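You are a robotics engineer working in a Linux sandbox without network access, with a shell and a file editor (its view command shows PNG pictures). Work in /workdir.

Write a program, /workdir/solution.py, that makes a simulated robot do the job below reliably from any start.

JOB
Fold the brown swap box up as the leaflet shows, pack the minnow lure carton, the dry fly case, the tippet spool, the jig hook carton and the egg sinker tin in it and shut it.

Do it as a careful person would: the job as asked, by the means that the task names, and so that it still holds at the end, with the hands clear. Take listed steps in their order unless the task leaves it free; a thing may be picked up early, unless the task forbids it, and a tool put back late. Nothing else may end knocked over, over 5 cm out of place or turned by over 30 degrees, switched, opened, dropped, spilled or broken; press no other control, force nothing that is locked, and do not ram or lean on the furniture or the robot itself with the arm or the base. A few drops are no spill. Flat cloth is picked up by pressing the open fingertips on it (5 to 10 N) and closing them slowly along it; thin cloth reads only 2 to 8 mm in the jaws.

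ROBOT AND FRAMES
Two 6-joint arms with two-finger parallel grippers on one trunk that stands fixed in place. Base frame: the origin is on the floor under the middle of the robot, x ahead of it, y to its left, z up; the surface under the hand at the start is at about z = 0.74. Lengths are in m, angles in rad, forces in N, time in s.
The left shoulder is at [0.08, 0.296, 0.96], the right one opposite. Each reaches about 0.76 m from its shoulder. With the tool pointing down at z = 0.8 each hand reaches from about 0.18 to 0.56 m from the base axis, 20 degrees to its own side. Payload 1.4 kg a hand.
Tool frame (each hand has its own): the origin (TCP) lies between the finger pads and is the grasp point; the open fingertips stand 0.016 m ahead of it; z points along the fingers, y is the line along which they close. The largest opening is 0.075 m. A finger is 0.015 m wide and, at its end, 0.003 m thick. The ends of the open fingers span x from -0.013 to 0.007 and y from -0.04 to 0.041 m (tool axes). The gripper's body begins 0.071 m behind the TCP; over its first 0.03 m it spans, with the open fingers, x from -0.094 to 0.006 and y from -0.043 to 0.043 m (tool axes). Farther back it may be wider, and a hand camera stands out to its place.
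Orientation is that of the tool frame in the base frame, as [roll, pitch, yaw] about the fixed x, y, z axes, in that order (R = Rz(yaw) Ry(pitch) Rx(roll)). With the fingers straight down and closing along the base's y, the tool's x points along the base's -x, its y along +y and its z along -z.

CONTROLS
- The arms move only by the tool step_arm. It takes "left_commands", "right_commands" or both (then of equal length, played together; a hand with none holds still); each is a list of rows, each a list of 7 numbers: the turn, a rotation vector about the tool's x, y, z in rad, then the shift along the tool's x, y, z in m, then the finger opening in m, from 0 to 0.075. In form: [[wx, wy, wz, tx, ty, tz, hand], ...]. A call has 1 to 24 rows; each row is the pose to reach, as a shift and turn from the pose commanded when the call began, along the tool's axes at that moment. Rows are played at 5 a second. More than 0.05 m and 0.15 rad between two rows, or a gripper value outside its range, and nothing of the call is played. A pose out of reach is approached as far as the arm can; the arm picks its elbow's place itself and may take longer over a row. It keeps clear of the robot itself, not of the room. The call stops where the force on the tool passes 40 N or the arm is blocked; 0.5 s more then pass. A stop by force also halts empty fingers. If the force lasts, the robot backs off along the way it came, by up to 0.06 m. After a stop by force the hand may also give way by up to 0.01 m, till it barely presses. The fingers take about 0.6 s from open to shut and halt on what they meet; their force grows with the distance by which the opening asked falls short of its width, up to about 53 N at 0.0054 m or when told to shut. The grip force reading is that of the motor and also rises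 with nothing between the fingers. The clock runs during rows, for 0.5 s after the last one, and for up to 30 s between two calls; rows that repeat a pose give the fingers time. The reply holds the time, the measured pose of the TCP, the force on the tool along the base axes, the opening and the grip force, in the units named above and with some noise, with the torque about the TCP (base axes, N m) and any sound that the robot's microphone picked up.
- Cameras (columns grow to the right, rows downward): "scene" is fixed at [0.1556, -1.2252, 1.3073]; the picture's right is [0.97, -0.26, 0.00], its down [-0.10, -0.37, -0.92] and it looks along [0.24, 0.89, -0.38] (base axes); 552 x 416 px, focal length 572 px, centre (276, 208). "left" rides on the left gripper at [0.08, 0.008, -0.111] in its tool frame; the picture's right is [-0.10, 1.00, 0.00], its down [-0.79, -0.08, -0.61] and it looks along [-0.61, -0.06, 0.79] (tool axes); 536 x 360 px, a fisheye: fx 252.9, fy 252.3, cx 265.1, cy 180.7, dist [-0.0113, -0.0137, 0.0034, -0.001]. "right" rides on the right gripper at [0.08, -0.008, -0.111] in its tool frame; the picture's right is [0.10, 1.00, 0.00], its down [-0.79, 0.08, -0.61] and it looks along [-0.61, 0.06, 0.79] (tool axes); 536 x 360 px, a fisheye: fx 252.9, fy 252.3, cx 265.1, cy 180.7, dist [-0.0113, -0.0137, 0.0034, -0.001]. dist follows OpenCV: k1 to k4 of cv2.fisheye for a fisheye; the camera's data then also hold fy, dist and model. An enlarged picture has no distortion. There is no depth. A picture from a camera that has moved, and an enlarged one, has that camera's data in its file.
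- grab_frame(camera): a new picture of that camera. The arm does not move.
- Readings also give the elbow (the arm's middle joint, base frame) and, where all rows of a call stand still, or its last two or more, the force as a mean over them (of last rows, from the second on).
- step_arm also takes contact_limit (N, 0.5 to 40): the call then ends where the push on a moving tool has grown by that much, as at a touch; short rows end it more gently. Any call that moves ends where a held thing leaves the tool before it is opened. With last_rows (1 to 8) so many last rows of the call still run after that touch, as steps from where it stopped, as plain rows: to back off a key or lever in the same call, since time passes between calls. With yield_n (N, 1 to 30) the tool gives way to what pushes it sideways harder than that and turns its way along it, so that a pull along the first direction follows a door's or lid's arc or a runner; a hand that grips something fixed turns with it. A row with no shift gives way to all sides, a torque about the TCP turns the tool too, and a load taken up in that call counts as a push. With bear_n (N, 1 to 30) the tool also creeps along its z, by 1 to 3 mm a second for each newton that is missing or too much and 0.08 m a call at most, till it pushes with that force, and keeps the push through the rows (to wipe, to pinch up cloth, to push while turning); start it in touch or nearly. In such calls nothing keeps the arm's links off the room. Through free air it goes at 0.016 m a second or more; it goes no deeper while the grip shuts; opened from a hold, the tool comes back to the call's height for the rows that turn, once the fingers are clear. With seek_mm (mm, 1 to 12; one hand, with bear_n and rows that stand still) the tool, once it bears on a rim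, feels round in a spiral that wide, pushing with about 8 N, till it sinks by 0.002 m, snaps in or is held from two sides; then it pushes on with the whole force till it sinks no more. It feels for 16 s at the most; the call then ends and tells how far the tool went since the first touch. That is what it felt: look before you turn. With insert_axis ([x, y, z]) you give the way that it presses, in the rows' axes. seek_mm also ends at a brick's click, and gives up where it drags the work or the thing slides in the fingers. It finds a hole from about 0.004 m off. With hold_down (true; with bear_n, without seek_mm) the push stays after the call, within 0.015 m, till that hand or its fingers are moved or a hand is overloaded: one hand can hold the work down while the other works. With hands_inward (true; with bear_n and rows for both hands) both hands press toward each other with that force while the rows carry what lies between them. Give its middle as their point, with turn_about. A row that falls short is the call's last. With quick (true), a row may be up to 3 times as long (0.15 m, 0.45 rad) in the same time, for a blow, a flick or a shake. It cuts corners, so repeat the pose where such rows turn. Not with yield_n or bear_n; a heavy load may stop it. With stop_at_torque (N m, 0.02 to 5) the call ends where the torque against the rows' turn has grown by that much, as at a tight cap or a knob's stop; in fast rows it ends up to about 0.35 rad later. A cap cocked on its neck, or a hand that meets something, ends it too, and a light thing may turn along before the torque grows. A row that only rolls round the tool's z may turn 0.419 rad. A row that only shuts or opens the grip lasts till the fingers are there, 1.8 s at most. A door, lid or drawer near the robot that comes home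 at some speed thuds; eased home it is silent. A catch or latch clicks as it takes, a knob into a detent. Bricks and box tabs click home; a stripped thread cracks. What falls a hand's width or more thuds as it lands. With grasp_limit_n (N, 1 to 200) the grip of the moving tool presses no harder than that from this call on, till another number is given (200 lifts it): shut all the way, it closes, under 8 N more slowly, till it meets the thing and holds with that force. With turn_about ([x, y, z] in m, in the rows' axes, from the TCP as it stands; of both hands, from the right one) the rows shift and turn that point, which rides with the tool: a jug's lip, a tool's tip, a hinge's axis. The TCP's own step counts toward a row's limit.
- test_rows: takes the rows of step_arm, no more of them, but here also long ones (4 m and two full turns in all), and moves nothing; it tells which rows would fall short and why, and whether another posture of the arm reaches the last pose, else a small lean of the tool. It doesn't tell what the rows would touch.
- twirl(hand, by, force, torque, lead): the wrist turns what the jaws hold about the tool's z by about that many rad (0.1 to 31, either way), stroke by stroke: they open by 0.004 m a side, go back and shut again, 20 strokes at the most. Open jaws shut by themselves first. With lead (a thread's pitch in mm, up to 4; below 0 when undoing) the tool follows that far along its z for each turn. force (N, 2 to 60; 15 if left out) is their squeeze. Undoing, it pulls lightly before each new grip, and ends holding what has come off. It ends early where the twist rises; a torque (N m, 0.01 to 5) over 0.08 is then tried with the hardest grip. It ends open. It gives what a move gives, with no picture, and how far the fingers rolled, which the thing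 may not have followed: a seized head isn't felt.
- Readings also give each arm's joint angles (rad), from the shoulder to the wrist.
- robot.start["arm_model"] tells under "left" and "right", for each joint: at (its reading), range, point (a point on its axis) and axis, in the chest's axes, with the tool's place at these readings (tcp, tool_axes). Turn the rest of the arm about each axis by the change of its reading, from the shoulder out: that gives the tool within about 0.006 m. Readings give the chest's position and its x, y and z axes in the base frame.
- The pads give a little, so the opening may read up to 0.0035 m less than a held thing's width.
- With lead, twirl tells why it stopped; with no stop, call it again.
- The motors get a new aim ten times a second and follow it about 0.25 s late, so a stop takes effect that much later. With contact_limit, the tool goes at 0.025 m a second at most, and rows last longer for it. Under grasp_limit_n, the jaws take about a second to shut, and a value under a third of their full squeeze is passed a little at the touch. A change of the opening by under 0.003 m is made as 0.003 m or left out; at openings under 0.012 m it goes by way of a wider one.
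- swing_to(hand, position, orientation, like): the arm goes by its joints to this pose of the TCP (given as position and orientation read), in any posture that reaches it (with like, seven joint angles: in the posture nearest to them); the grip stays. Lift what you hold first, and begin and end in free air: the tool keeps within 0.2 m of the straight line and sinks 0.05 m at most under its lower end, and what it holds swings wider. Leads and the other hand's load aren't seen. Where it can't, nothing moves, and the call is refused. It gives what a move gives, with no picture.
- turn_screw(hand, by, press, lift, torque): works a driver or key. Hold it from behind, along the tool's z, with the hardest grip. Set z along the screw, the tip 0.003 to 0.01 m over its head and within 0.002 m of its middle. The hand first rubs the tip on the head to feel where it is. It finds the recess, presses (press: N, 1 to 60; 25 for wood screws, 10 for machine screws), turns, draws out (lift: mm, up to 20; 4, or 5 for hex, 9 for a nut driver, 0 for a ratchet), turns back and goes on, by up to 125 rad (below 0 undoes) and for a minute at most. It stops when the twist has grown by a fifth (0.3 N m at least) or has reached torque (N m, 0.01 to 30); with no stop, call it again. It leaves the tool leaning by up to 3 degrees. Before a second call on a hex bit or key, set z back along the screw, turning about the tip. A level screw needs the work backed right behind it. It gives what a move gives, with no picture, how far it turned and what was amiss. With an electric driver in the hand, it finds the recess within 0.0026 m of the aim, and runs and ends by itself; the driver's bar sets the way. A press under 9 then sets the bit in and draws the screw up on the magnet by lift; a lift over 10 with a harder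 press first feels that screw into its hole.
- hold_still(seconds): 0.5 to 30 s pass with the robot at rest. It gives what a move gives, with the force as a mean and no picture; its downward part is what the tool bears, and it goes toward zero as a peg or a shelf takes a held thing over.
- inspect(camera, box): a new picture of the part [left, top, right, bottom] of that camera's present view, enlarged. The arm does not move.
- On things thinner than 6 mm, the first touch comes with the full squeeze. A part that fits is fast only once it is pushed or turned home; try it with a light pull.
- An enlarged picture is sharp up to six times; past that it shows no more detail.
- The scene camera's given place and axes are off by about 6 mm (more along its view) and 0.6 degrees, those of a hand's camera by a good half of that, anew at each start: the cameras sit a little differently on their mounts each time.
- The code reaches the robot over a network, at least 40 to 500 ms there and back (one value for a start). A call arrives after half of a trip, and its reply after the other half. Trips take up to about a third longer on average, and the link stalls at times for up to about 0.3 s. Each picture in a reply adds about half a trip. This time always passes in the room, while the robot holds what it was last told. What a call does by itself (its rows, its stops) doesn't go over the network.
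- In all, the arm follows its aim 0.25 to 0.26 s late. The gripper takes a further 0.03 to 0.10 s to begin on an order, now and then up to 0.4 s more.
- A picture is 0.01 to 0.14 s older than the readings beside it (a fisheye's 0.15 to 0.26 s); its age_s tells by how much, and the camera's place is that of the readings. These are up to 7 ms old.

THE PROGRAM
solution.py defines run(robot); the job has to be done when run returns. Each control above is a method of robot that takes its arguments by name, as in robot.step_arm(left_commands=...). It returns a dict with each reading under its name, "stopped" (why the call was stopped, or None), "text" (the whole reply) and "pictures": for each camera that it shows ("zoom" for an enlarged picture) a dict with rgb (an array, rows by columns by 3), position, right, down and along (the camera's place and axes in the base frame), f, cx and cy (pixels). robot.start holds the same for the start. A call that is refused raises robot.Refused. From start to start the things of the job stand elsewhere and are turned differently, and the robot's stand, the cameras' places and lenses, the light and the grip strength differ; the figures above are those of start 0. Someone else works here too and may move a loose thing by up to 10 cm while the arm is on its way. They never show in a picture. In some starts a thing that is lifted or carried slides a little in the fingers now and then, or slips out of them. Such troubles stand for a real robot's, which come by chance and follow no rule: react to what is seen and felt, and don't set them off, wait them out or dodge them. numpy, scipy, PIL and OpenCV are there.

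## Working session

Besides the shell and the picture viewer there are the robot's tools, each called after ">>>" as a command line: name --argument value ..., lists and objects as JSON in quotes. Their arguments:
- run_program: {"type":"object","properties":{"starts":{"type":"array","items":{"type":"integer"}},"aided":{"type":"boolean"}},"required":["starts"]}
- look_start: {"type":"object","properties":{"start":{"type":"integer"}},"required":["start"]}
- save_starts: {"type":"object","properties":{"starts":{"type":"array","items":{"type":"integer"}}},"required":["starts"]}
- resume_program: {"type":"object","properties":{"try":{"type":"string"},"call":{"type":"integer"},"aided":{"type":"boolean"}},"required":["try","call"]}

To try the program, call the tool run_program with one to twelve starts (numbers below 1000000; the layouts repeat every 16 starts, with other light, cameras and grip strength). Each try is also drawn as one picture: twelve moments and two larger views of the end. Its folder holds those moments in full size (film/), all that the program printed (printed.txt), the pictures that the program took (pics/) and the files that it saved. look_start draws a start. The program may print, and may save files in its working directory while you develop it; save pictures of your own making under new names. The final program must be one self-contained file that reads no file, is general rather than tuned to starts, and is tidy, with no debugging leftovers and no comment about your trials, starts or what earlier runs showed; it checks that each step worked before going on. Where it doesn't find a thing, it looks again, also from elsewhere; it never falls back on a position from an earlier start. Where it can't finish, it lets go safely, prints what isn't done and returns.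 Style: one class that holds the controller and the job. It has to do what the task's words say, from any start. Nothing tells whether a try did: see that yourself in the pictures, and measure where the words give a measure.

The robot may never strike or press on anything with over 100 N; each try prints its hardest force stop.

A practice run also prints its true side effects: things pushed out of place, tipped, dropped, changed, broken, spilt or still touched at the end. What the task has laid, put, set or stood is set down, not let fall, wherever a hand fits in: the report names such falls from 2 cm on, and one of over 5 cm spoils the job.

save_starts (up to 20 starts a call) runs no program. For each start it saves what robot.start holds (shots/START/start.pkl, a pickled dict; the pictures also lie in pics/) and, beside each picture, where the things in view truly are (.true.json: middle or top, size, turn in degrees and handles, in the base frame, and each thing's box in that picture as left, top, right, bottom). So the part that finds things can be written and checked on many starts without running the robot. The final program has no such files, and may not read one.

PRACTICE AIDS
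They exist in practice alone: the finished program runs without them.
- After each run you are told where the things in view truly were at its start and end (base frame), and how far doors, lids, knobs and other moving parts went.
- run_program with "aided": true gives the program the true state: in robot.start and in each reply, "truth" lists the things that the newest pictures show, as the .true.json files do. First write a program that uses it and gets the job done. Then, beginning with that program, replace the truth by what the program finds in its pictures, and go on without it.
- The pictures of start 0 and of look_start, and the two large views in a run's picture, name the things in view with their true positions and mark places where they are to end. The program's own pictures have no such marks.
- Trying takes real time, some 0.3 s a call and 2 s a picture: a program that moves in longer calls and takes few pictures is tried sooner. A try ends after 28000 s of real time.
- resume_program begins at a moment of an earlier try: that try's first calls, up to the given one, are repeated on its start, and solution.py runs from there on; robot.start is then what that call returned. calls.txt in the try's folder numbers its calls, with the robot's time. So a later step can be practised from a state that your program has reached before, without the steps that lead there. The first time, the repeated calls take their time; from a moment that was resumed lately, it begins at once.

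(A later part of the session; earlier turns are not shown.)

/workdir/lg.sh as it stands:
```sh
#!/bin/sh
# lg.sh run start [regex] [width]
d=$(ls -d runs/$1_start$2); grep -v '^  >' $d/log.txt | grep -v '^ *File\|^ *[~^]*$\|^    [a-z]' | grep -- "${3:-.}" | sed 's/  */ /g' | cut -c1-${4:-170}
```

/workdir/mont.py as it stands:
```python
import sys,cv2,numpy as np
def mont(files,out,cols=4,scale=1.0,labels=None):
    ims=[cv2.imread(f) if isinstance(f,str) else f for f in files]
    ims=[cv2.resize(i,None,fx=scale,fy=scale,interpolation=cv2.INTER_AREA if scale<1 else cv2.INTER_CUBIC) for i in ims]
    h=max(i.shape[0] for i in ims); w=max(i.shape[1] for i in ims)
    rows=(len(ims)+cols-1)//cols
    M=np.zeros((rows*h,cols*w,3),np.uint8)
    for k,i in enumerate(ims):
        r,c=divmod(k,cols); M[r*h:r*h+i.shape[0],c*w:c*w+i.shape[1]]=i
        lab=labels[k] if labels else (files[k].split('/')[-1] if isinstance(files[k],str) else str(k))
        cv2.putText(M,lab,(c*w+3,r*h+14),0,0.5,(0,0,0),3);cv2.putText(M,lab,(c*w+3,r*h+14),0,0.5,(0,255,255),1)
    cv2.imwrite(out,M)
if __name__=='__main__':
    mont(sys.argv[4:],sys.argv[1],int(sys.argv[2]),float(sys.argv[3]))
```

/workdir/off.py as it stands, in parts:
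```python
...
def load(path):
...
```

```bash
cd /workdir && cat off.py; sed -n 1,40p t23.py; cat > t35.py <<'E'
"""truth of goods over the saved views of a run: moves, heights"""
import sys,glob,pickle,numpy as np
np.set_printoptions(suppress=True,linewidth=200)
for d in sorted(glob.glob('runs/%s_start*'%sys.argv[1])):
    last={}
    out=[]
    for f in sorted(glob.glob(d+'/g_*.pkl')):
        t=pickle.load(open(f,'rb'))['truth']; n=int(f[-8:-4])
        for name in t:
            if name.split()[0] in('minnow','dry','tippet','jig','egg'):
                c=np.r_[np.array(t[name]['centre'])*1e3,t[name]['yaw']]
                if name in last and np.linalg.norm(c[:3]-last[name][:3])>6 and np.linalg.norm(c[:2]-last[name][:2])<170:
                    out.append('%d %s %s->%s'%(n,name[:3],last[name].round(),c.round()))
                last[name]=c
    print(d[5:],' | '.join(out))
E
python3 t35.py '05[5678]'
```

```text
"""offline replay of saved looks"""
import pickle, glob, sys, re
src = ''.join(open('src/%s.py' % k).read() for k in ('a_geo', 'b_core', 'c_fold', 'd_lid', 'e_pack'))
exec(src)
CHECK = None
import builtins
_h = open('dev/harness.py').read().replace("open('log.txt', 'w')", "sys.stdout")
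exec(_h); exec(open('dev/common.py').read())
def load(path):
    d = pickle.load(open(path, 'rb'))
    b = BoxPacker.__new__(BoxPacker)
    b.x, b.P, b.arms = d['x'].copy(), d['P'].copy(), d['arms']
    views = []
    for v in d['views']:
        v = SimpleNamespace(**v); v.rgb = v.pic['rgb'].astype(np.float32); v.wobble = np.zeros(6); views.append(v)
    T = {TN[k]: t['now'] for k, t in d['truth'].items() if k in TN}
    fresh = {TN[k] for k, t in d['truth'].items() if k in TN and t['n'] >= d['n'] - 3}
    return b, views, T, fresh, d
def doubtful(b):
    return [k for k, v in zip(NAMES, np.diag(b.P)[FOLDS]) if v > math.radians(4) ** 2]
from off import *
import json
from multiprocessing import Pool
def tile(b, view, name, sc, pl, n=80):
    if pl is None: return np.zeros((n, n, 3), np.uint8)
    t = GOODS[name]; eye, ax, _ = b.camera(view)
    uv = np.concatenate([project(view.pic, (t.rim @ rz(pl[2]).T + (*pl[:2], TABLE + .006 + h) - eye) @ ax) for h in (0, t.height)])
    c = (uv.max(0) + uv.min(0)) / 2; k = n / (np.ptp(uv, axis=0).max() * 1.4)
    im = cv2.warpAffine(view.pic['rgb'][:, :, ::-1], np.array([[k, 0, n / 2 - k * c[0]], [0, k, n / 2 - k * c[1]]]), (n, n))
    cv2.polylines(im, [cv2.convexHull(((uv - c) * k + n / 2).round().astype(np.int32))], True, (255, 0, 0), 1)
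    cv2.putText(im, '%.0f' % (sc * 100), (1, 11), 0, .4, (0, 0, 255) if sc < .5 else (0, 0, 0), 1)
    return im
def one(s):
    st = pickle.load(open('shots/%d/start.pkl' % s, 'rb'))
    b = BoxPacker(SimpleNamespace(start=st)); T = {}
    for cam in ('scene', 'left', 'right'): T.update({t['name']: t for t in json.load(open('shots/%d/pics/000_%s.true.json' % (s, cam)))['things']})
    b.home = vec(*T['brown swap box']['centre']); row = []; txt = ''
    for cam in ('scene', 'left'):
        v = b.view(cam, st['pictures'][cam])
        for name in GOODS:
            sc, pl = b.spot(v, name); row.append(tile(b, v, name, sc, pl))
            if pl is not None and name in T and sc > .3 and np.linalg.norm(pl[:2] - T[name]['centre'][:2]) > .05: txt += '%d %s %s %.2f; ' % (s, cam, name[:6], sc)
    return np.hstack(row), txt
if __name__ == '__main__':
    cv2.setNumThreads(1)
    with Pool(2) as p: tiles, txt = zip(*p.map(one, range(16)))
    print(''.join(txt)); cv2.imwrite('v/a.jpg', np.hstack([np.vstack(tiles[:8]), np.vstack(tiles[8:])]))
055_start0 567 min [560. 167. 760. -90.]->[541. 210. 760. -90.]
055_start1 
055_start14 
055_start2 
055_start23 742 min [ 453. -191.  755.  -99.]->[ 447. -129.  755.  -89.] | 742 dry [ 402. -166.  752. -100.]->[ 392. -113.  752.  -90.] | 742 jig [ 342. -147.  752. -100.]->[ 329. -105.  752.  -90.] | 742 egg [ 338. -219.  753.  166.]->[ 338. -177.  753.  176.]
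055_start8 
056_start1 
056_start10 858 min [ 472. -175.  755.  -99.]->[ 482. -179.  755.  -98.] | 895 tip [ 348. -203.  752.  -37.]->[ 341. -204.  752.  -43.] | 895 egg [ 411. -218.  753.   79.]->[ 405. -216.  753.   78.] | 923 jig [ 348. -134.  752. -103.]->[ 339. -122.  752.  -98.] | 950 egg [ 403. -214.  753.   79.]->[ 411. -199.  753.   80.] | 998 min [ 473. -174.  755.  -98.]->[ 468. -159.  755. -100.] | 1034 min [ 468. -159.  755. -100.]->[ 461. -161.  755. -103.] | 1034 dry [ 413. -139.  752. -100.]->[ 407. -137.  752. -104.] | 1034 tip [ 338. -203.  752.  -42.]->[ 328. -198.  752.  -45.] | 1034 jig [ 339. -123.  752.  -99.]->[ 335. -117.  752. -102.] | 1034 egg [ 411. -199.  753.   80.]->[ 402. -198.  753.   77.] | 1063 jig [ 335. -117.  752. -102.]->[ 328. -127.  752. -101.] | 1085 min [ 458. -157.  755. -103.]->[ 461. -163.  755. -102.] | 1085 dry [ 403. -134.  752. -103.]->[ 406. -140.  752. -103.] | 1085 jig [ 328. -127.  752. -101.]->[ 331. -133.  752. -100.] | 1085 egg [ 399. -195.  753.   78.]->[ 403. -201.  753.   78.] | 1164 min [ 461. -163.  755. -102.]->[ 456. -177.  755. -101.] | 1209 jig [ 331. -133.  752. -100.]->[ 341. -132.  752.  -93.]
056_start11 568 tip [506.  30. 756. -71.]->[ 495.   13.  753. -105.]
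056_start12 
056_start13 515 min [564. 178. 760. -90.]->[530. 223. 760. -90.]
056_start3 
056_start4 
056_start5 589 min [618. 172. 760. -89.]->[584. 232. 760. -92.]
056_start6 
056_start9 730 tip [227. 169. 756.  90.]->[218. 171. 754.  89.] | 777 min [ 452. -175.  755.  -99.]->[ 425. -225.  755.  -99.] | 777 dry [ 400. -149.  752.  -99.]->[ 373. -199.  752.  -99.] | 815 tip [218. 171. 754.  89.]->[212. 170. 754.  87.]
057_start17 818 dry [ 397. -103.  752.  -90.]->[ 398. -114.  762.  -89.]
057_start18 769 egg [ 422. -159.  753.  -66.]->[ 422. -148.  753.  -55.]
057_start21 
057_start24 
057_start25 51 jig [371.  23. 757. -98.]->[302.  40. 757. -97.] | 695 tip [227. 169. 756.  90.]->[221. 170. 755.  91.]
057_start26 784 dry [ 380. -181.  752.  -96.]->[ 377. -189.  752.  -96.] | 813 min [ 432. -208.  755.  -97.]->[ 436. -215.  755.  -97.] | 858 jig [ 320. -159.  752. -101.]->[ 312. -171.  762.  -98.] | 959 min [ 435. -214.  755.  -97.]->[ 428. -184.  755.  -97.] | 959 dry [ 378. -191.  752.  -97.]->[ 371. -160.  752.  -97.] | 959 tip [ 309. -233.  752.  -35.]->[ 303. -202.  752.  -36.] | 959 jig [ 312. -171.  762.  -98.]->[ 305. -141.  762.  -99.] | 959 egg [ 373. -252.  753.   79.]->[ 366. -221.  753.   79.]
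057_start30 799 egg [313.  52. 755.   3.]->[287.  81. 750.  -5.] | 944 min [ 442. -216.  755.  -98.]->[ 446. -225.  755. -101.] | 944 dry [ 393. -190.  752. -100.]->[ 389. -185.  752.  -98.]
057_start39 718 jig [366.  22. 757. -93.]->[ 337. -128.  752. -100.]
057_start47 
057_start9 704 tip [227. 169. 756.  90.]->[220. 169. 755.  91.] | 743 jig [371.  23. 757. -98.]->[ 334. -136.  752.  -98.]
058_start24 
058_start32 
058_start35 
058_start36 
058_start38 
058_start41 601 min [462.  62. 760. -98.]->[438.  81. 760. -97.]
058_start42 743 jig [ 349. -133.  752.  -98.]->[ 350. -138.  762.  -98.]
058_start43 536 min [505. 130. 760. -90.]->[464. 168. 760. -92.] | 653 dry [420. 170. 757. -90.]->[431. 167. 770. -83.]
058_start44 
058_start45 667 dry [415. -79. 752. -86.]->[414. -92. 752. -89.] | 698 dry [414. -92. 752. -89.]->[413. -83. 752. -89.]
058_start46 
058_start55 666 jig [365.  27. 757. -95.]->[ 338. -129.  752. -103.]
```

```bash
cd /workdir && sh lg.sh 058 42 . 110 | sed -n '/== pack/,/== shut/p' | sed 's/ left t [0-9.]*//; s/ miss.*F / F /' | tail -n +22 | head -62
```

```text
 spot 614 l minnow 0.84 [ -6. -14.] -3 [63. 8.]
 spot 617 l dry fl 0.92 [ 9. -13.] -2 [-74. 332.]
# 623 astride tip [-73.1 331.4 11.7] F [-2.7 1.4 1.6] gap 
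# 624 grasp tip [-71.4 332.5 16.1] F [ 0.1 -0.8 0.2] gap 0.04
 look 0627 0.93 184/198 d 4 0 -0 at 402 -182 -10 flap 58/65
# 634 laid tip [ 7.4 17.3 10.7] F [-5.7 5.3 6.3] gap 0.0437 
 spot 638 l dry fl 0.96 [ -9. -14.] 0 [ 9. 28.]
 spot 641 l tippet 1.04 [ 6. -14.] 0 [ 26. 217.]
# 647 astride tip [ 26.8 216.4 12. ] F [-0.5 -0.5 0.2] gap 
# 648 grasp tip [ 27.3 218.2 15.5] F [ 1.8 -1. 0.6] gap 0.049
 look 0651 0.97 191/197 d 5 0 -1 at 402 -183 -10 flap 58/65
 remark fit left 0.0
# 658 laid tip [-50.7 -34. 11.9] F [-0.2 0.9 4.4] gap 0.0491 g
 spot 662 l tippet 1.05 [-12. -14.] 0 [-59. -39.]
 spot 665 l jig ho 0.87 [ 10. -13.] 5 [-64. 239.]
 spot 668 l jig ho 0.93 [ 8. -14.] -2 [-66. 237.]
# 679 astride tip [-65.5 237.9 11.4] F [-2.3 2.1 1.3] gap 0.06
# 680 grasp tip [-65.7 235. 16.4] F [ 2. -1.2 0.3] gap 0.0
 look 0682 0.98 194/197 d 2 -2 0 at 402 -183 -10 flap 57/65
# 687 laid tip [-58.2 24.1 10.7] F [-1.8 -0.3 4.7] gap 0.037
 spot 691 l jig ho 0.99 [ 1. -7.] -4 [-58. 35.]
 spot 694 l egg si 0.83 [10. -8.] 0 [-178. 291.]
# 700 astride tip [-178.1 291.5 14.5] F [-0.4 -0.1 0.7] gap 
# 701 grasp tip [-179.5 291.8 12.4] F [0. 0.2 0.4] gap 0.0413 
 look 0704 0.98 192/196 d -0 0 -0 at 402 -183 -10 flap 57/65
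# 711 laid tip [ 7.1 -41.8 11.4] F [0.1 0.6 3.7] gap 0.0416 g
 spot 715 l egg si 0.95 [-14. -17.] 0 [ 2. -46.]
 spot 717 l minnow 0.74 [-11. -21.] -6 [56. -4.]
 spot 717 l dry fl -0.89 [-12. -18.] -4 [ 0. 18.]
 spot 717 l tippet 1.05 [-15. -14.] 0 [-61. -39.]
 spot 717 l jig ho 0.90 [-12. -14.] -8 [-71. 24.]
 spot 717 l egg si 0.94 [-15. -19.] 0 [ 2. -48.]
 spot 720 l dry fl 0.90 [ 1. -9.] -3 [13. 29.]
 spot 723 l jig ho 0.95 [ -8. -11.] -5 [-61. 34.]
# 729 astride tip [-59.9 33.7 8. ] F [-0.3 2.2 0.3] gap 0.0
# 730 grasp tip [-59.4 32.7 11.4] F [ 9.4 -10.9 0.4] gap 0.
 look 0732 0.97 190/196 d 7 4 0 at 402 -183 -10 flap 57/65
# 739 laid tip [-56.3 25.2 8.5] F [-0.1 0.8 6.7] gap 0.0177 gri
 spot 743 l jig ho 0.37 [ -2. -59.] 78 [-49. -21.]
 spot 746 l jig ho 0.35 [ 5. -56.] -20 [-44. -18.]
 spot 749 l jig ho 0.27 [ 4. -26.] -17 [-49. 11.]
 spot 750 s jig ho 0.10 [-13. -30.] -23 [-66. 4.]
 spot 753 l jig ho 0.10 [-13. -30.] -23 [-66. 4.]
 spot 756 l jig ho 0.42 [ 7. -17.] -9 [-48. 21.]
 spot 759 l jig ho 0.40 [ 7. -51.] -4 [-42. -13.]
 spot 760 s jig ho 0.10 [ -9. -67.] -25 [-56. -31.]
 spot 764 l jig ho 0.49 [ 0. -55.] -8 [-48. -18.]
 spot 769 l jig ho 0.10 [-16. -71.] -29 [-61. -36.]
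 spot 774 l jig ho 0.46 [ 1. -57.] -12 [-47. -19.]
 spot 777 l jig ho 0.53 [ 6. -57.] -2 [-41. -19.]
 spot 778 s jig ho 0.10 [-10. -73.] -23 [-55. -37.]
 spot 781 l jig ho 0.40 [ 14. -49.] 3 [-34. -9.]
 spot 782 s jig ho 0.10 [-10. -73.] -23 [-55. -37.]
 spot 785 l jig ho 0.35 [ 0. -56.] -16 [-49. -19.]
 spot 787 l minnow 0.71 [ -3. -13.] 1 [63. 5.]
 spot 787 l dry fl 0.94 [ -2. -11.] -5 [10. 27.]
 spot 787 l tippet 1.08 [-4. -8.] 0 [-51. -31.]
 spot 787 l jig ho 0.38 [ 6. -10.] -0 [-51. 26.]
 spot 787 l egg si 1.04 [ -3. -11.] 0 [ 12. -38.]
 spot 791 l jig ho 0.33 [ 5. -56.] -22 [-44. -18.]
 spot 794 l jig ho 0.27 [ 3. -24.] -5 [-51. 12.]
 spot 795 s jig ho 0.10 [-13. -30.] -22 [-66. 4.]
```

```bash
cd /workdir && sh lg.sh 058 55 . 130 | sed -n '/== pack/,$p' | sed 's/ left t [0-9.]*//; s/ miss.*F / F /' | tail -n +24 | head -70; sh lg.sh 058 45 . 130 | sed -n '/== pack/,/== shut/p' | sed 's/ left t [0-9.]*//; s/ miss.*F / F /' | tail -n 32
```

```text
# 613 grasp tip [-60.3 272.1 9.9] F [-2.1 0.5 1. ] gap 0.0442 grip 11.1
 look 0615 0.84 310/368 d 1 -2 0 at 387 -165 -10 
# 618 laid tip [ 9.1 18.5 5.2] F [-0.4 1.7 2.6] gap 0.044 grip 9.9
 spot 622 l dry fl 0.86 [-0. 3.] 1 [10. 25.]
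 spot 625 l tippet 1.04 [-1. 0.] 0 [-230. 282.]
# 630 astride tip [-229.3 280.8 11.1] F [0. 1. 1.7] gap 0.075 grip 0.1
# 631 grasp tip [-230.7 282.1 12.9] F [-0.3 -1.6 0.1] gap 0.0504 grip 11.3
 look 0634 0.88 415/474 d 2 0 0 at 386 -165 -10 
# 641 laid tip [-55.4 -49.6 17.3] F [-0.3 0.7 3.7] gap 0.0502 grip 10.1
 spot 645 l tippet 1.00 [2. 3.] 0 [-54. -49.]
 spot 648 l jig ho 0.83 [ 1. -3.] 6 [-52. 181.]
# 657 astride tip [-52.7 181.1 10.3] F [ 0.3 -1.5 -2.5] gap 0.0662 grip 0.1
# 658 grasp tip [-50.6 177.8 11.9] F [ 0.1 -0.4 0.7] gap 0.038 grip 11.7
 look 0660 0.82 363/441 d 1 -2 0 at 386 -165 -10 bearN 98/89
# 662 laid tip [-54.6 21.3 7.7] F [0.8 0.9 3.6] gap 0.0379 grip 11.3
 spot 666 l jig ho 0.76 [1. 4.] 0 [-53. 31.]
 spot 669 l egg si 0.78 [-0. -3.] 0 [-117. 133.]
# 678 astride tip [-117.4 132.4 13.9] F [ 0.7 -0.1 -3.1] gap 0.07 grip 0.0
# 679 grasp tip [-116.3 133.1 12.8] F [-2.1 1.6 2.2] gap 0.0414 grip 10.4
 look 0681 0.81 293/362 d 1 -0 1 at 385 -165 -10 bearN 98/89
# 688 laid tip [ 9.2 -45. 10.3] F [-2. 4.4 4. ] gap 0.0415 grip 10.2
 spot 692 l egg si 0.91 [-1. 2.] 0 [ 11. -40.]
 spot 694 l minnow 0.73 [-2. 5.] -1 [62. 8.]
 spot 694 l dry fl -0.75 [-1. 2.] 1 [ 9. 23.]
 spot 694 l tippet 1.03 [1. 4.] 0 [-53. -48.]
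 spot 694 l jig ho 0.88 [0. 2.] -1 [-52. 30.]
 spot 694 l egg si 0.91 [-1. 2.] 0 [ 10. -40.]
 spot 697 l dry fl 0.80 [1. 4.] 6 [11. 25.]
MARK pack 698 1274.9 real 1848 cpu 69
===== shut
 look 0703 0.79 lead 14 d -5 3 -0 at 380 -161 -10 back 46/39 lid 13/21 bearN 98/89
 look 0708 0.83 385/429 375/482 d 4 -5 0 at 384 -166 -10 
# 715 backed tip [-2.4 78.1 36.1] F [-2.1 3.5 14.7] gap 0.013 grip 4.5
# 717 raised right t 1307.0 tip [ -1. -67.2 58.1] F [-0.2 -4.3 3.8] gap 0.0703 grip 1.3
# 719 over right t 1311.6 tip [ -2.3 -56.5 44.3] F [-0.7 -1.7 0.4] gap 0.0702 grip 0.5
 look 0724 0.93 lead inf d -1 -4 -0 at 384 -170 -10 lid 73/73 flap 65/66 bearN 98/90
# 726 bent tip [ 0.5 53.5 72.6] F [6.1 6.5 2.7] gap 0.0 grip 35.0
# 727 tucked tip [ 1.7 61.4 45. ] F [-1.5 11.1 3.8] gap 0.0 grip 34.7
 look 0735 0.78 lead 27 d 3 5 0 at 387 -165 -10 back 81/86 lid 91/85 flap 43/90 bearN 98/89
 look 0740 0.89 391/428 150/183 d -2 -0 -1 at 385 -166 -10 flap 42/90
# 744 home tip [-0.5 67.4 45.5] F [-3.2 2.2 7.6] gap 0.0179 grip 0.0
 look 0749 0.77 lead 118 d 0 -5 0 at 385 -170 -10 lid 94/93 flap 42/86
 look 0754 0.89 lead 159 d -0 3 0 at 385 -167 -10 back 90/? lid 92/93 flap 42/86 bearN 98/89
 look 0758 0.89 lead 101 d -4 3 -0 at 380 -165 -10 back 91/87 lid 94/93 bearN 98/89
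 remark sync right True
 look 0765 0.86 222/231 142/191 d 7 -2 1 at 387 -167 -10 flap 44/86 bearN 98/89
# 771 backed tip [ 0.6 78. 35.4] F [-0.5 2.5 12.7] gap 0.0128 grip 3.7
# 773 raised right t 1423.8 tip [ 22. -65.7 30.3] F [ -3.8 -11. 19.3] gap 0.0694 grip 0.1
# 775 over right t 1429.6 tip [ -1. -57.7 37. ] F [-0.2 1.1 1.8] gap 0.0701 grip 0.0
 look 0780 0.90 lead 87 d -4 -4 -0 at 383 -171 -10 lid 90/93 flap 63/87 bearN 98/89
# 787 bent tip [-0.1 72.9 25.6] F [ 6.7 10.5 3.6] gap 0.0 grip 39.5
# 788 tucked tip [-0.7 73.9 26.5] F [ 0.5 11.8 -2.4] gap 0.0 grip 39.7
 look 0796 0.72 lead 37 d -0 7 1 at 383 -163 -10 back 67/67 lid 61/60 bearN 97/88
 look 0801 0.72 lead 20 d 0 0 0 at 384 -163 -9 back 51/? lid 59/57 bearN 95/88
 look 0805 0.73 lead 17 d -4 2 -0 at 379 -161 -9 back 51/53 lid 60/57 bearN 95/88
 look 0810 0.74 339/416 306/459 d 3 -2 0 at 382 -164 -9 
# 812 backed tip [-1.2 78.6 35.4] F [-3.1 3.4 13.6] gap 0.013 grip 4.9
# 814 raised right t 1505.3 tip [ -0.4 -63.7 30.8] F [-0.7 -5.3 3. ] gap 0.07 grip 1.3
# 816 over right t 1510.3 tip [ -4.1 -55.7 43.2] F [-0.4 -2.3 3. ] gap 0.0698 grip 0.1
 look 0821 0.93 lead 204 d -0 -3 -0 at 382 -167 -9 lid 76/77 flap 70/68
# 823 bent tip [-0.5 57.1 64.5] F [8.5 5.3 3.6] gap 0.0 grip 40.1
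# 824 tucked tip [ 0.3 62.1 39.8] F [2. 8.9 3.6] gap 0.0 grip 39.4
 look 0832 0.89 lead 77 d -0 3 0 at 382 -164 -9 back 89/86 lid 85/87 flap 69/90
 look 0837 0.87 398/457 184/215 d -0 -2 -0 at 381 -166 -9 flap 66/90
# 841 home tip [-0.9 67.4 45.7] F [-1.5 1.5 8.6] gap 0.018 grip 0.0
 look 0846 0.91 lead 190 d -0 -0 -0 at 381 -166 -9 lid 92/93 flap 65/86
MARK shut 848 1575.2 real 2263 cpu 127
# 612 grasp tip [ 76.9 224.3 11.6] F [-2.1 1.4 1.1] gap 0.0389 grip 6.1
 look 0614 0.92 341/372 d 2 1 -0 at 409 -109 -0 
# 621 laid tip [-56.6 24.6 8.8] F [-0.7 -0.6 6.3] gap 0.0389 grip 5.5
 spot 625 l jig ho 0.85 [ 2. -0.] -2 [-56. 38.]
 spot 628 l egg si 0.89 [ 5. -2.] 0 [-91. 292.]
# 633 astride tip [-91.5 291.4 12.6] F [-1.8 -1.7 -3.2] gap 0.0698 grip 0.0
# 634 grasp tip [-88. 289.6 15.3] F [0. 1.9 1.2] gap 0.0439 grip 8.4
# 635 STOP stopped in row 3 (left hand): the held thing left the tool; the commanded pose is now the 
 remark sync left True
 remark sync right True
 spot 641 l egg si 0.90 [ 6. -3.] 0 [-93. 289.]
 spot 644 l dry fl 0.78 [4. 1.] -2 [11. 34.]
# 655 astride tip [10.9 35.4 5.1] F [-1.2 0.7 -1.4] gap 0.0576 grip 0.0
# 656 grasp tip [10.6 34.1 7.5] F [ 0.1 0.5 -0.5] gap 0.0437 grip 12.2
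 look 0658 0.91 354/390 d 1 3 0 at 408 -109 -0 
# 663 laid tip [ 7.7 17.2 7.9] F [-3.2 4.2 3.3] gap 0.0437 grip 6.9
 spot 667 l dry fl 0.85 [2. 2.] -3 [ 9. 21.]
 spot 670 l egg si 0.90 [ 6. -2.] 0 [-90. 290.]
# 683 astride tip [-89.7 289.7 14. ] F [ 2.4 1.3 -1.5] gap 0.0698 grip 0.1
# 684 grasp tip [-86.7 289.5 12. ] F [-2.3 -0.4 1.1] gap 0.0451 grip 11.7
 look 0687 0.93 363/391 d 2 0 0 at 409 -109 -0 
# 694 laid tip [ 14.7 -41.9 14. ] F [-1.7 2.3 4.5] gap 0.0449 grip 10.5
 spot 698 l egg si 0.98 [ 2. -0.] 0 [ 14. -37.]
 spot 700 l minnow -0.70 [4. 2.] -0 [64. 15.]
 spot 700 l dry fl -0.82 [2. 2.] -0 [ 7. 30.]
 spot 700 l tippet 1.09 [4. 1.] 0 [-54. -34.]
 spot 700 l jig ho 0.94 [ 4. -0.] -3 [-54. 36.]
 spot 700 l egg si 0.99 [ 2. -1.] 0 [ 14. -37.]
 spot 703 l minnow 0.70 [6. 1.] 2 [66. 14.]
 spot 703 l dry fl 0.81 [4. 0.] 3 [ 7. 29.]
MARK pack 704 1320.5 real 1814 cpu 53
===== shut
```

```bash
cd /workdir && cat src/d_lid.py
```

```text
    # ------------------------------------------------------------------ back wall, wings and flap

    def grip_front(self):
        """Have the left hand hold the tray by the near end of its double front wall, unless it does."""
        def paths(along=(-0.05,)):
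            return self.grip_paths([(x, *spot[1:]) for x in along], [lean(0, tilt) for tilt in (25, 32, 40, 15)])

        arm, spot = self.arms["left"], vec(-0.05, 0.078, 0.028 if any(map(self.packed, self.goods)) else 0.016)
        self.withdraw("right")
        if arm.grip > 0 or arm.gap < 0.005 or np.linalg.norm(self.local(self.tool("left")[0]) - spot) > 0.025:
            if arm.wrench.any() or arm.grip == 0 < arm.gap - 0.001:
                self.lift_off("left", 0.03)
            if self.best_fit("left", paths())[0] < -0.004:
                self.grip("left", lambda: paths((-0.02, 0.01, 0.04)), 0.005)
                self.arrange("left", YAWS, left=paths)
                self.lift_off("left", 0.03)
            self.grip("left", paths, 0.005)

    def back_paths(self):
        """Ways to get a finger under the lid's end and swing the back wall up with it."""
        def under(angle, force=1.5, radius=0.19):
            tip = crease.point + radius * crease.radial(angle) - 0.004 * crease.onward(angle)
            return pose(tip, R, 0, force * crease.onward(angle))

        crease = self.crease("back")
        low = crease.point + 0.25 * crease.out + 0.014 * UP
        for heading in (80, 70, 60, 50, 40):
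            R = self.facing(rz(heading - 90) @ rx(60) @ DOWN)
            yield [pose(low + 0.08 * UP, R, 0), pose(low), pose(low - 0.05 * crease.out), under(15, radius=0.2), under(25, radius=0.2),
                   *map(under, range(35, 102, 11)), *[under(angle, 0) for angle in (90, 70, 45)], under(35, 0, 0.25)]

    def raise_back(self):
        """Lift the tray so that the lid comes off the table, and swing the back wall up."""
        poses = self.approach("right", self.back_paths)
        spot, R = self.aimed("left")
        self.reach("right", poses[1], within=0.003)
        self.move("left", pose(), pose(spot + 0.035 * UP, rot(self.crease("back").axis * 0.05) @ R), step=0.01)
        self.move("right", *poses[2:5], step=0.012)
        self.probe("right", "arc")
        self.move("left", pose(spot, R), pose(force=-18 * UP), step=0.008)
        self.move("right", *poses[5:-4], step=0.012)
        self.dwell(15)
        self.probe("right", "up")
        self.move("right", *poses[-4:], step=0.02)
        self.relax(3, "flap")
        self.loosen(0.006, 2)
        self.look("right", back=(0, 44, 55), lid=(-3, 6, 45))

    def fold_back(self, least=62):
        """Raise the back wall and the lid till the lid stands at some angle to the table."""
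        for _ in range(3):
            if self.angle("back") + self.angle("lid") < 30:
                self.grip_front()
                self.arrange("left", (0, -8, -15), right=self.back_paths)
                self.raise_back()
        if self.angle("back") + self.angle("lid") < 30:
            raise Failed("the back wall does not come up")
        for attempt in range(2):
            if self.angle("back") + self.angle("lid") < least:
                self.crease_lid(48 + 6 * attempt)

    def crease_lid(self, lid):
        """Bend the lid some way over the upright back wall, so that it stays raised."""
        self.stand_tray(dict(left=self.backing_paths, right=self.lid_paths))
        self.stand_lid_up(lid)
        self.dwell(20)
        self.probe("right", "stood")
        steps = np.linspace(1, 0, 10)
        self.together({"right": [self.raising(t, lid, max(0, 7 * t - 3), 0.01 * (1 - t)) for t in steps],
                       "left": [self.backing(max(0, 7 * t - 2), 13) for t in steps]})
        self.move("right", self.raising(0, off=0.03), step=0.012)
        self.move("left", self.backing(), self.backing(off=0.012))
        self.lift_off("left")
        self.look("left", "right", back=(5, 48, 62), lid=(0, 22, 50))

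    def look_at_lid(self, *hands):
        """Look at the box, whose raised lid may have sunk or risen a little."""
        self.look(*hands, **{name: self.angle(name) + vec(-14, 0, 9) for name in ("back", "lid")})

    def twist(self, name, yaws, paths, rest):
        """Take a wing or the flap by its faces and turn it in about its crease, so far that it stays."""
        for _ in range(4):
            if self.angle(name) > rest - 5:
                return
            self.fold_back(52)
            self.grip_front()
            self.arrange("left", yaws, right=paths)
            poses = self.approach("right", paths, self.look_at_lid)
            self.reach("right", poses[1], step=0.015, within=0.002)
            self.move("right", *[poses[2]] * 3)
            self.probe("right", "gripped")
            if self.arms["right"].gap > 0.001:
                self.move("right", *poses[3:-4], step=0.008)
                self.dwell(15)
                self.probe("right", "twisted")
                held = self.arms["right"].gap > 0.001
                self.move("right", *poses[-4:], step=0.015)
                if held:
                    self.expect(name, rest, 2)
                    return
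            else:
                self.move("right", poses[1], poses[0], step=0.015)
            self.survey("right")
            self.look("right", **{name: (-10, self.angle(name), 95)})
        raise Failed("a wing or the flap does not fold")

    def wing_path(self, name, slant, lead):
        crease, start = self.crease(name, -0.043), self.angle(name) + lead
        down = unit(self.crease(name, 0.01).point - self.crease(name).point)

        def at(angle, gap, back=0.0):
            radial = crease.radial(angle)
            z = cos(slant) * down - sin(slant) * radial
            return pose(crease.point + 0.021 * radial - back * z, axes(z, np.cross(radial, z)), gap)

        wide = 0.04 + 0.0006 * lead
        return [at(start, wide, 0.08), at(start, wide), *[at(angle, 0) for angle in (*np.linspace(start, 150, 10), 120, 90)],
                at(90, 0.02), at(90, 0.02, 0.08)]

    def flap_path(self, slant, along):
        start, lid, across = max(self.angle("flap"), 5), self.angle("lid"), self.box_frame()[1][:, 0]
        give = np.clip(self.angle("back") + lid - 44, 0, 34)

        def at(angle, gap, back=0.0, strain=0.0):
            crease = self.crease("flap", along, lid=lid - give * strain)
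            z = sin(slant) * across - cos(slant) * crease.radial(angle)
            return pose(crease.point + 0.013 * crease.radial(angle) - back * z, axes(z, np.cross(across, z)), gap, -1.5 * strain * crease.up)

        return [at(start, 0.045, 0.06), at(start, 0.045), *[at(start + (115 - start) * t, 0, 0, min(1, 2 * t)) for t in np.linspace(0, 1, 11)],
                at(92, 0, 0, 0.7), at(69, 0, 0, 0.4), at(69, 0.03, 0, 0.4), at(69, 0.03, 0.06, 0.4)]

    def fold_wings(self):
        for name in ("wingF", "wingN"):
            self.twist(name, (-50, -60, -70, -40), lambda: (self.wing_path(name, slant, lead) for lead in (0, 20) for slant in (20, 10, 0)), 89)
        self.twist("flap", (0, -10, -20, -30, -40), lambda: (self.flap_path(slant, along) for slant in (30, 40, 48) for along in (-0.02, 0.03)), 60)

    # ------------------------------------------------------------------ shutting

    def astride(self, lid, press, heel, gap=0.07):
        """The pose with one fingertip low on the upright back wall and the other on the lid, and their two pushes."""
        crease = self.crease("lid", 0, back=90)
        low = crease.point - 0.0145 * crease.out - CARD / 2 * crease.up
        surface = crease.point - CARD / 2 * crease.onward(lid)
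        along = (low - surface) @ crease.radial(lid)
        high = surface + (along + math.sqrt(along ** 2 + gap ** 2 - (low - surface) @ (low - surface))) * crease.radial(lid)
        y = unit(high - low)
        R = axes(np.cross(y, -crease.axis), y)
        meet = high + crease.onward(lid) * (high - low)[2] / sin(lid)
        return pose(meet, R, gap, press * crease.onward(lid) + heel * crease.up, at=(meet - (low + high) / 2) @ R)

    def on_flap(self, R, lid, flap, push=0.0, drag=0.0, off=0.0):
        """The pose in which the shut fingers bear on the flap's outer face, the back wall being upright."""
        crease = self.crease("flap", 0, back=90, lid=lid)
        spot = crease.point + 0.018 * crease.radial(flap) - (CARD / 2 + off) * crease.onward(flap)
        return pose(spot, R, 0, -push * self.box_frame()[1][:, 1] - drag * UP, at=(0, -0.003, 0))

    def backing(self, force=0.0, weight=0.0, off=0.0, rise=0.0):
        """The pose in which the left fingers straddle the front wall's outer edge, to back the tray and hold it down."""
        return pose(self.world((0, 0.083 + off, 0.036 + off / 3 + rise)), self.facing(rz(15) @ rx(-55) @ DOWN), 0.012,
                    self.facing(vec(0, -force, -weight)), finger=1)

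    def raising(self, t, end=40, force=0.0, off=0.0):
        """The pose in which a right finger has pushed the lid part of the way from its rest to an upright back wall.
        The finger slides toward the hinge, so that its friction keeps the tray from tipping."""
        back, lid = self.angle("back"), self.angle("lid")
        crease, angle = self.crease("lid", 0, back=back + (90 - back) * t), lid + (max(end, lid) - lid) * t
        spot = crease.point + (0.072 - 0.015 * t) * crease.radial(angle) - CARD / 2 * crease.onward(angle) + self.facing(vec(0, -off, 0))
        return pose(spot, self.astride(40, 0, 0).R, 0.07, force * crease.onward(angle), finger=1)

    def flap_paths(self):
        for tilt, pitch in ((22, 0), (22, 15), (28, 25)):
            R = self.facing(rx(-tilt) @ ry(-pitch) @ DOWN)
            yield [self.on_flap(R, 72, 65), self.on_flap(R, 72, 112, 12), *self.backing_paths()[0]]

    def backing_paths(self):
        return [[self.backing(off=0.03, rise=0.05), self.backing(), self.backing(5, 13)]]

    def lid_paths(self):
        return [[self.raising(0, off=0.05), self.raising(0.5, force=2), self.astride(40, 3, 0), self.astride(72, 4.5, 10.5), self.astride(83, 6.5, 0)]]

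    def stand_tray(self, *needs):
        """Slide the tray, unless it stands so, to where the hands can take the paths of the first of some needs
        that can be met, and let go of it."""
        self.withdraw("right")
        for work in needs:
            if min(self.best_fit(hand, paths())[0] for hand, paths in work.items()) > -0.003 and abs(self.x[5]) < 0.6:
                break
            self.grip_front()
            if self.arrange("left", YAWS, **work) > -0.003:
                break
        if self.arms["left"].wrench.any():
            self.lift_off("left", 0.03)
        self.look_at_lid("left")

    def stand_lid_up(self, lid=40):
        """Push the back wall upright with the right hand, while the left backs the tray."""
        self.swing("right", self.raising(0, off=0.05))
        self.approach("left", self.backing_paths)
        self.reach("left", self.backing(off=0.012), self.backing(off=0.003, rise=0.003), step=0.01)
        self.move("left", *[self.backing(2, rise=0.003)] * 2, self.backing(2.5, 13), step=0.003)
        self.probe("left", "backed")
        self.move("right", self.raising(0, off=0.05), self.raising(0, off=0.008), step=0.01)
        steps = np.linspace(0, 1, 13)
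        self.together({"right": [self.raising(t, lid, t * lid / 13) for t in steps], "left": [self.backing(2.5 + 2.5 * t, 13) for t in steps]})
        self.probe("right", "raised")

    def bring_lid_over(self):
        """Take the lid nearly down with one finger, while the other keeps the back wall upright."""
        steps, lid = np.linspace(0, 1, 13), max(40, self.angle("lid"))
        self.together({"right": [self.astride(lid + (AJAR - lid) * t, 3 + t, 2 * min(1, 3 * t)) for t in steps],
                       "left": [self.backing(5, 13) for t in steps]})
        self.together({"right": [self.astride(AJAR, 4, 0)] * 4, "left": [self.backing(5 * t, 13 * t) for t in (0.6, 0.3, 0, 0)]})
        self.probe("right", "over")
        self.move("left", self.backing(off=0.025), step=0.012)

    def tuck_flap(self):
        """See where the flap hangs, bend it in over the front wall and take it down behind it."""
        _, y, z = self.local(self.finger("right", 1)) - self.local(self.crease("lid", 0, back=90).point)
        lid, flap = math.degrees(math.atan2(y, z - CARD / 2)), self.angle("flap")
        R = self.first_fit("left", self.flap_paths())[0].R
        self.move("left", self.on_flap(R, lid, flap, off=0.035), step=0.012)
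        self.expect("back", 90, 1)
        self.look("left", lid=(lid - 8, lid, lid + 8), flap=(flap - 15, flap, flap + 15))
        lid, flap, steps = self.angle("back") + self.angle("lid") - 90, self.angle("flap"), np.linspace(0, 1, 13)
        self.reach("left", self.on_flap(R, lid, flap, off=0.015), self.on_flap(R, lid, flap, off=0.003), step=0.008)
        self.together({"right": [self.astride(AJAR, 4, 10.5 * t) for t in steps],
                       "left": [self.on_flap(R, lid, flap + (112 - flap) * t, 12 * t, 0.5 + 2 * t) for t in steps]})
        self.probe("left", "bent")
        steps = steps[::2]
        self.together({"right": [self.astride(AJAR + (83 - lid) * t, 4.5, 10.5) for t in steps],
                       "left": [self.on_flap(R, lid + (85 - lid) * t, 112 - 7 * t, 12, 3) for t in steps]})
        self.probe("left", "tucked")
        self.together({"right": [self.astride(AJAR + 83 - lid + 2 * t, 4.5 + 2 * t, 10.5 * (1 - t)) for t in steps],
                       "left": [self.on_flap(R, 85 - 2 * t, 105 - 30 * t, 12 * max(0, 1 - 1.3 * t)) for t in steps]})
        self.move("right", self.astride(AJAR + 84 - lid, 2, 0))
        self.move("left", pose(self.world((0, 0.105, 0.1))), step=0.012)
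        self.lift_off("right")
        self.expect("flap", 72, 8)
        self.look("left", back=(40, 87, 91), lid=(30, 84, 95))
        self.withdraw("right")

    def shut(self):
        for _ in range(3):
            self.withdraw("left")
            self.stand_tray(dict(left=self.flap_paths, right=self.lid_paths))
            self.stand_lid_up()
            self.bring_lid_over()
            self.tuck_flap()
            if self.angle("back") + self.angle("lid") > 166:
                self.press("left", (0, 0.068, 0.046), [lean(0, tilt) for tilt in (5, 20, 35)] + [lean(-60, 40)], 7, 0.018)
                self.dwell(20)
                self.probe("left", "home")
                self.lift_off("left")
                self.expect("back", 88, 1.5)
                self.look("left", lid=(45, 91, 96))
                self.withdraw("left")
                if abs(self.angle("back") + self.angle("lid") - 180) < 4:
                    return
            self.survey("left")
        raise Failed("the lid does not stay shut")
```

```bash
cd /workdir && d=runs/058_start55; ls $d | grep '^o_07[3-6]' | tr '\n' ' '; python3 mont.py v/a.jpg 3 0.55 $d/o_0735_scene.jpg $d/o_0749_scene.jpg $d/o_0754_scene.jpg $d/o_0735_left.jpg $d/o_0749_left.jpg $d/o_0754_left.jpg
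```

```text
o_0735_left.jpg o_0735_scene.jpg o_0740_left.jpg o_0740_scene.jpg o_0749_left.jpg o_0749_scene.jpg o_0754_left.jpg o_0754_scene.jpg o_0758_left.jpg o_0758_scene.jpg o_0765_left.jpg o_0765_scene.jpg 
```

View /workdir/v/a.jpg

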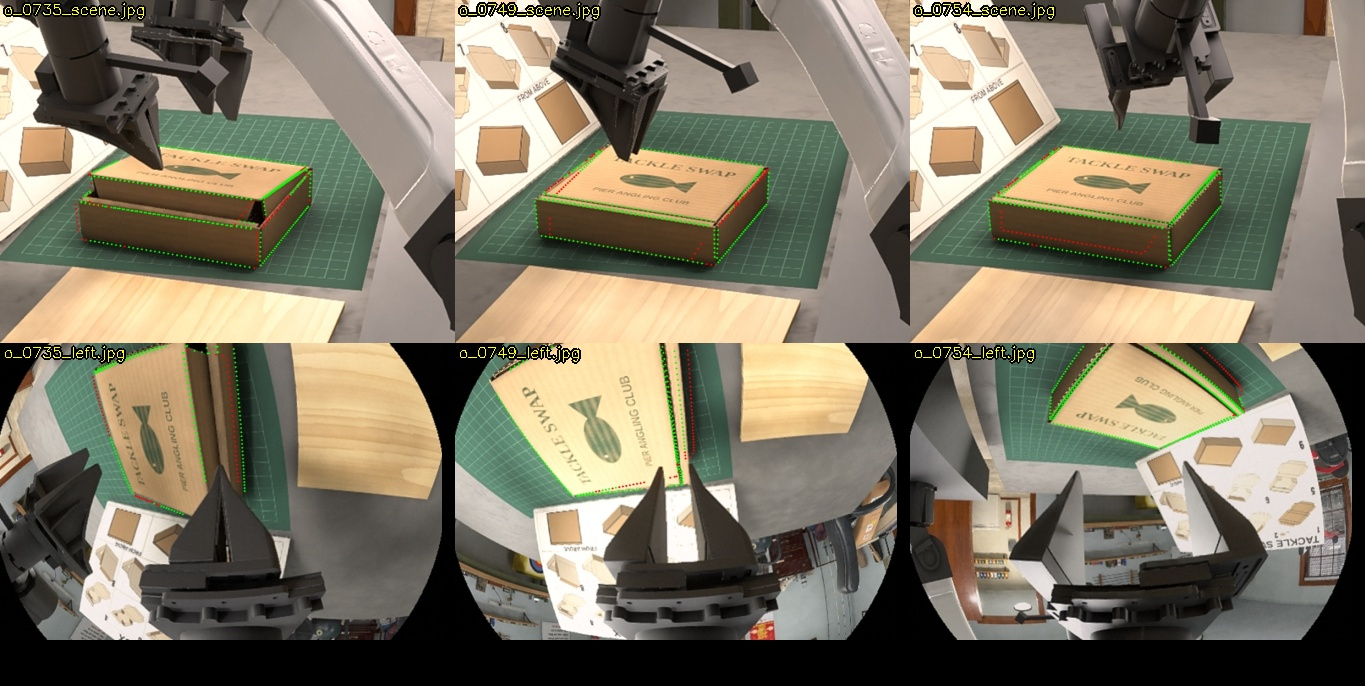

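```bash
cd /workdir && for d in runs/05[5678]_start*; do echo -n "${d#runs/} : "; grep -v '^  >' $d/log.txt | sed -n '/== shut/,$p' | grep -A1 ' home ' | grep look | sed 's/  */ /g; s/d -*[0-9].* at [-0-9]* [-0-9]* [-0-9]*//' | tr '\n' '|'; grep -v '^  >' $d/log.txt | grep ' home ' | sed 's/.*tip \(\[[^]]*\]\).*/\1/' | tr '\n' ' '; echo; done | cut -c1-220; grep -n 'def show\|def look' -A22 dev/common.py | head -70
```

```text
055_start0 :  look 0766 0.88 lea lid 93/93 flap 72/86|[-3.1 69.  43.8]     home back 87 front 89 inner 96 wingF 88 sideF 89 lid 93 flap 86 bearN 89 wingN 88 sideN 90 top 83 ([0.418, -0.1, 0.741], 179.0, 0) 
055_start1 : 
055_start14 :  look 0825 0.86 lea lid 91/93 flap 93/86|[-2.7 69.1 47.5]     home front 89 inner 98 fearF 90 wingF 88 lid 93 flap 86 fearN 90 wingN 88 sideN 89 top 81 ([0.356, -0.218, 0.741], 161.0, 0) 
055_start2 :  look 0799 0.87 lea lid 93/93 flap 72/87|[ 0.5 67.1 47.4]     home back 87 front 89 inner 97 wingF 88 sideF 89 lid 93 flap 87 wingN 88 sideN 91 top 82 ([0.41, -0.111, 0.741], 178.0, 0) 
055_start23 :  look 0891 0.95 lea lid 90/93 flap 74/87|[-0.3 67.9 48. ]     home front 89 inner 98 wingF 88 sideF 89 lid 93 flap 87 fearN 90 wingN 88 sideN 90 top 81 ([0.405, -0.21, 0.741], 162.0, 0) 
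055_start8 :  look 0853 0.93 lea lid 91/94 flap 69/86|[-3.9 70.1 45.3]     home back 88 front 89 inner 99 wingF 88 sideF 89 lid 93 flap 86 bearN 89 fearN 90 wingN 88 sideN 90 top 80 ([0.383, -0.192, 0.741], 171.0, 0) 
056_start1 :  look 0749 0.86 lea lid 92/93 flap 75/86|[-0.4 71.1 46.7]     home back 87 front 89 inner 97 wingF 88 sideF 89 lid 93 flap 86 wingN 88 sideN 90 top 82 ([0.388, -0.167, 0.741], 171.0, 0) 
056_start10 :  look 1289 0.87 lea lid 94/93 flap 72/87|[ 0.7 67.9 48.6]     home front 89 inner 98 wingF 88 sideF 89 lid 93 flap 87 fearN 90 wingN 88 sideN 89 top 81 ([0.387, -0.174, 0.741], 170.0, 0) 
056_start11 :  look 0733 0.90 lea lid 93/93|[-5.1 67.8 47.1]     home back 87 front 89 inner 99 wingF 88 sideF 89 lid 93 flap 86 fearN 90 wingN 88 sideN 90 top 80 ([0.392, -0.206, 0.741], 160.0, 0) 
056_start12 :  look 0761 0.92 lea lid 92/93|[ 1.1 70.4 47. ]     home back 87 front 89 inner 97 wingF 88 sideF 89 lid 93 flap 87 fearN 90 wingN 88 sideN 90 top 82 ([0.387, -0.177, 0.741], 171.0, 0) 
056_start13 :  look 0735 0.98 lea lid 93/93 flap 71/86|[-1.3 68.3 47.6]     home back 87 front 89 inner 96 wingF 88 sideF 89 lid 93 flap 86 fearN 90 wingN 88 sideN 90 top 83 ([0.408, -0.124, 0.741], 172.0, 0) 
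056_start3 :  look 0728 0.89 lea lid 91/93|[-0.7 66.8 47.5]     home front 89 inner 98 wingF 88 sideF 89 lid 93 flap 87 fearN 90 wingN 88 sideN 90 top 80 ([0.417, -0.177, 0.741], 171.0, 0) 
056_start4 :  look 0704 0.92 lea lid 93/93 flap 72/87|[-1.  68.1 45.4]     home front 89 inner 96 fearF 90 wingF 88 lid 93 flap 87 fearN 90 wingN 87 sideN 90 top 83 ([0.409, -0.099, 0.741], 179.0, 0) 
056_start5 :  look 0856 0.89 lea lid 93/93 flap 67/86 bearF 99/89|[-1.2 68.2 45.8]     home back 87 front 89 inner 97 wingF 88 sideF 89 lid 93 flap 86 bearN 89 wingN 87 sideN 90 top 82 ([0.427, -0.087, 0.741], 179.0, 0) 
056_start6 :  look 0803 0.90 lea lid 93/93 flap 72/87|[-1.3 67.7 46.7]     home back 87 front 89 inner 96 wingF 88 sideF 89 lid 93 flap 87 fearN 90 wingN 88 sideN 90 top 83 ([0.413, -0.093, 0.741], -180.0, 0) 
056_start9 : 
057_start17 :  look 0895 0.93 lea lid 92/93 flap 71/87|[ 2.1 68.3 48. ]     home front 89 inner 97 fearF 90 wingF 87 lid 93 flap 87 fearN 90 wingN 88 sideN 90 top 82 ([0.415, -0.2, 0.741], 165.0, 0) 
057_start18 :  look 0836 0.92 lea lid 91/93 flap 68/87|[-1.7 67.  44.6]     home back 87 front 89 inner 97 wingF 88 sideF 89 lid 93 flap 87 wingN 88 sideN 91 top 82 ([0.41, -0.11, 0.741], 179.0, 0) 
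057_start21 :  look 0826 0.84 lea lid 92/93 flap 72/86|[-3.5 69.8 44.3]     home front 89 inner 97 wingF 88 sideF 89 lid 93 flap 86 fearN 90 wingN 88 sideN 90 top 82 ([0.428, -0.09, 0.741], 180.0, 0) 
057_start24 : 
057_start25 :  look 0908 0.93 lea lid 93/93|[-0.4 68.9 47.4]     home front 89 inner 97 wingF 88 sideF 89 lid 93 flap 87 fearN 90 wingN 88 sideN 89 top 82 ([0.383, -0.178, 0.741], 170.0, 0) 
057_start26 : 
057_start30 :  look 1034 0.91 lea lid 93/93 flap 73/86|[ 0.5 69.4 47.8]     home front 89 inner 100 fearF 90 lid 93 flap 86 fearN 90 wingN 88 sideN 89 top 79 ([0.398, -0.212, 0.741], 161.0, 0) 
057_start39 :  look 0867 0.90 lea lid 92/93 flap 69/87|[-0.4 67.1 46.6]     home back 87 front 89 inner 97 wingF 88 sideF 89 lid 93 flap 87 fearN 90 wingN 88 sideN 89 top 82 ([0.382, -0.169, 0.741], 170.0, 0) 
057_start47 :  look 0731 0.87 lea lid 93/93 flap 73/86|[-4.5 69.9 44.1]     home front 89 inner 96 fearF 90 wingF 88 lid 93 flap 86 fearN 90 wingN 88 sideN 90 top 83 ([0.415, -0.098, 0.741], -180.0, 0) 
057_start9 :  look 0922 0.90 lea lid 93/93|[-1.3 71.6 45.8]     home front 89 inner 99 wingF 88 lid 93 flap 86 fearN 90 wingN 88 sideN 89 top 80 ([0.384, -0.176, 0.741], 171.0, 0) 
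058_start24 :  look 0768 0.93 lea lid 93/93 flap 70/87|[ 0.8 68.7 47.6] 
058_start32 :  look 0681 0.92 lea lid 90/93 flap 69/86|[-4.3 69.8 44.5] 
058_start35 :  look 0722 0.93 lea lid 92/93 flap 72/87|[ 0.1 68.4 47.6] 
058_start36 :  look 0676 0.85 lea lid 92/93 flap 65/86|[ 2.1 70.1 45.1] 
058_start38 :  look 0685 0.90 lea lid 93/93 flap 69/86|[ 0.4 67.9 45.3] 
058_start41 :  look 0819 0.92 lea lid 93/93 flap 72/87|[ 0.2 68.1 48. ] 
058_start42 :  look 0890 0.87 lea lid 93/93 flap 71/86|[-1.5 71.3 47.3] 
058_start43 : 
058_start44 :  look 0711 0.96 lea lid 93/93 flap 72/87|[-1.4 68.4 48.4] 
058_start45 :  look 0765 0.91 lea lid 93/93 flap 69/86|[ 0.1 68.9 47.6] 
058_start46 :  look 0870 0.95 lea lid 94/93 flap 68/86|[-1.7 71.2 45.9] 
058_start55 :  look 0749 0.77 lea lid 94/93 flap 42/86| look 0846 0.91 lea lid 92/93 flap 65/86|[-0.5 67.4 45.5] [-0.9 67.4 45.7] 
```

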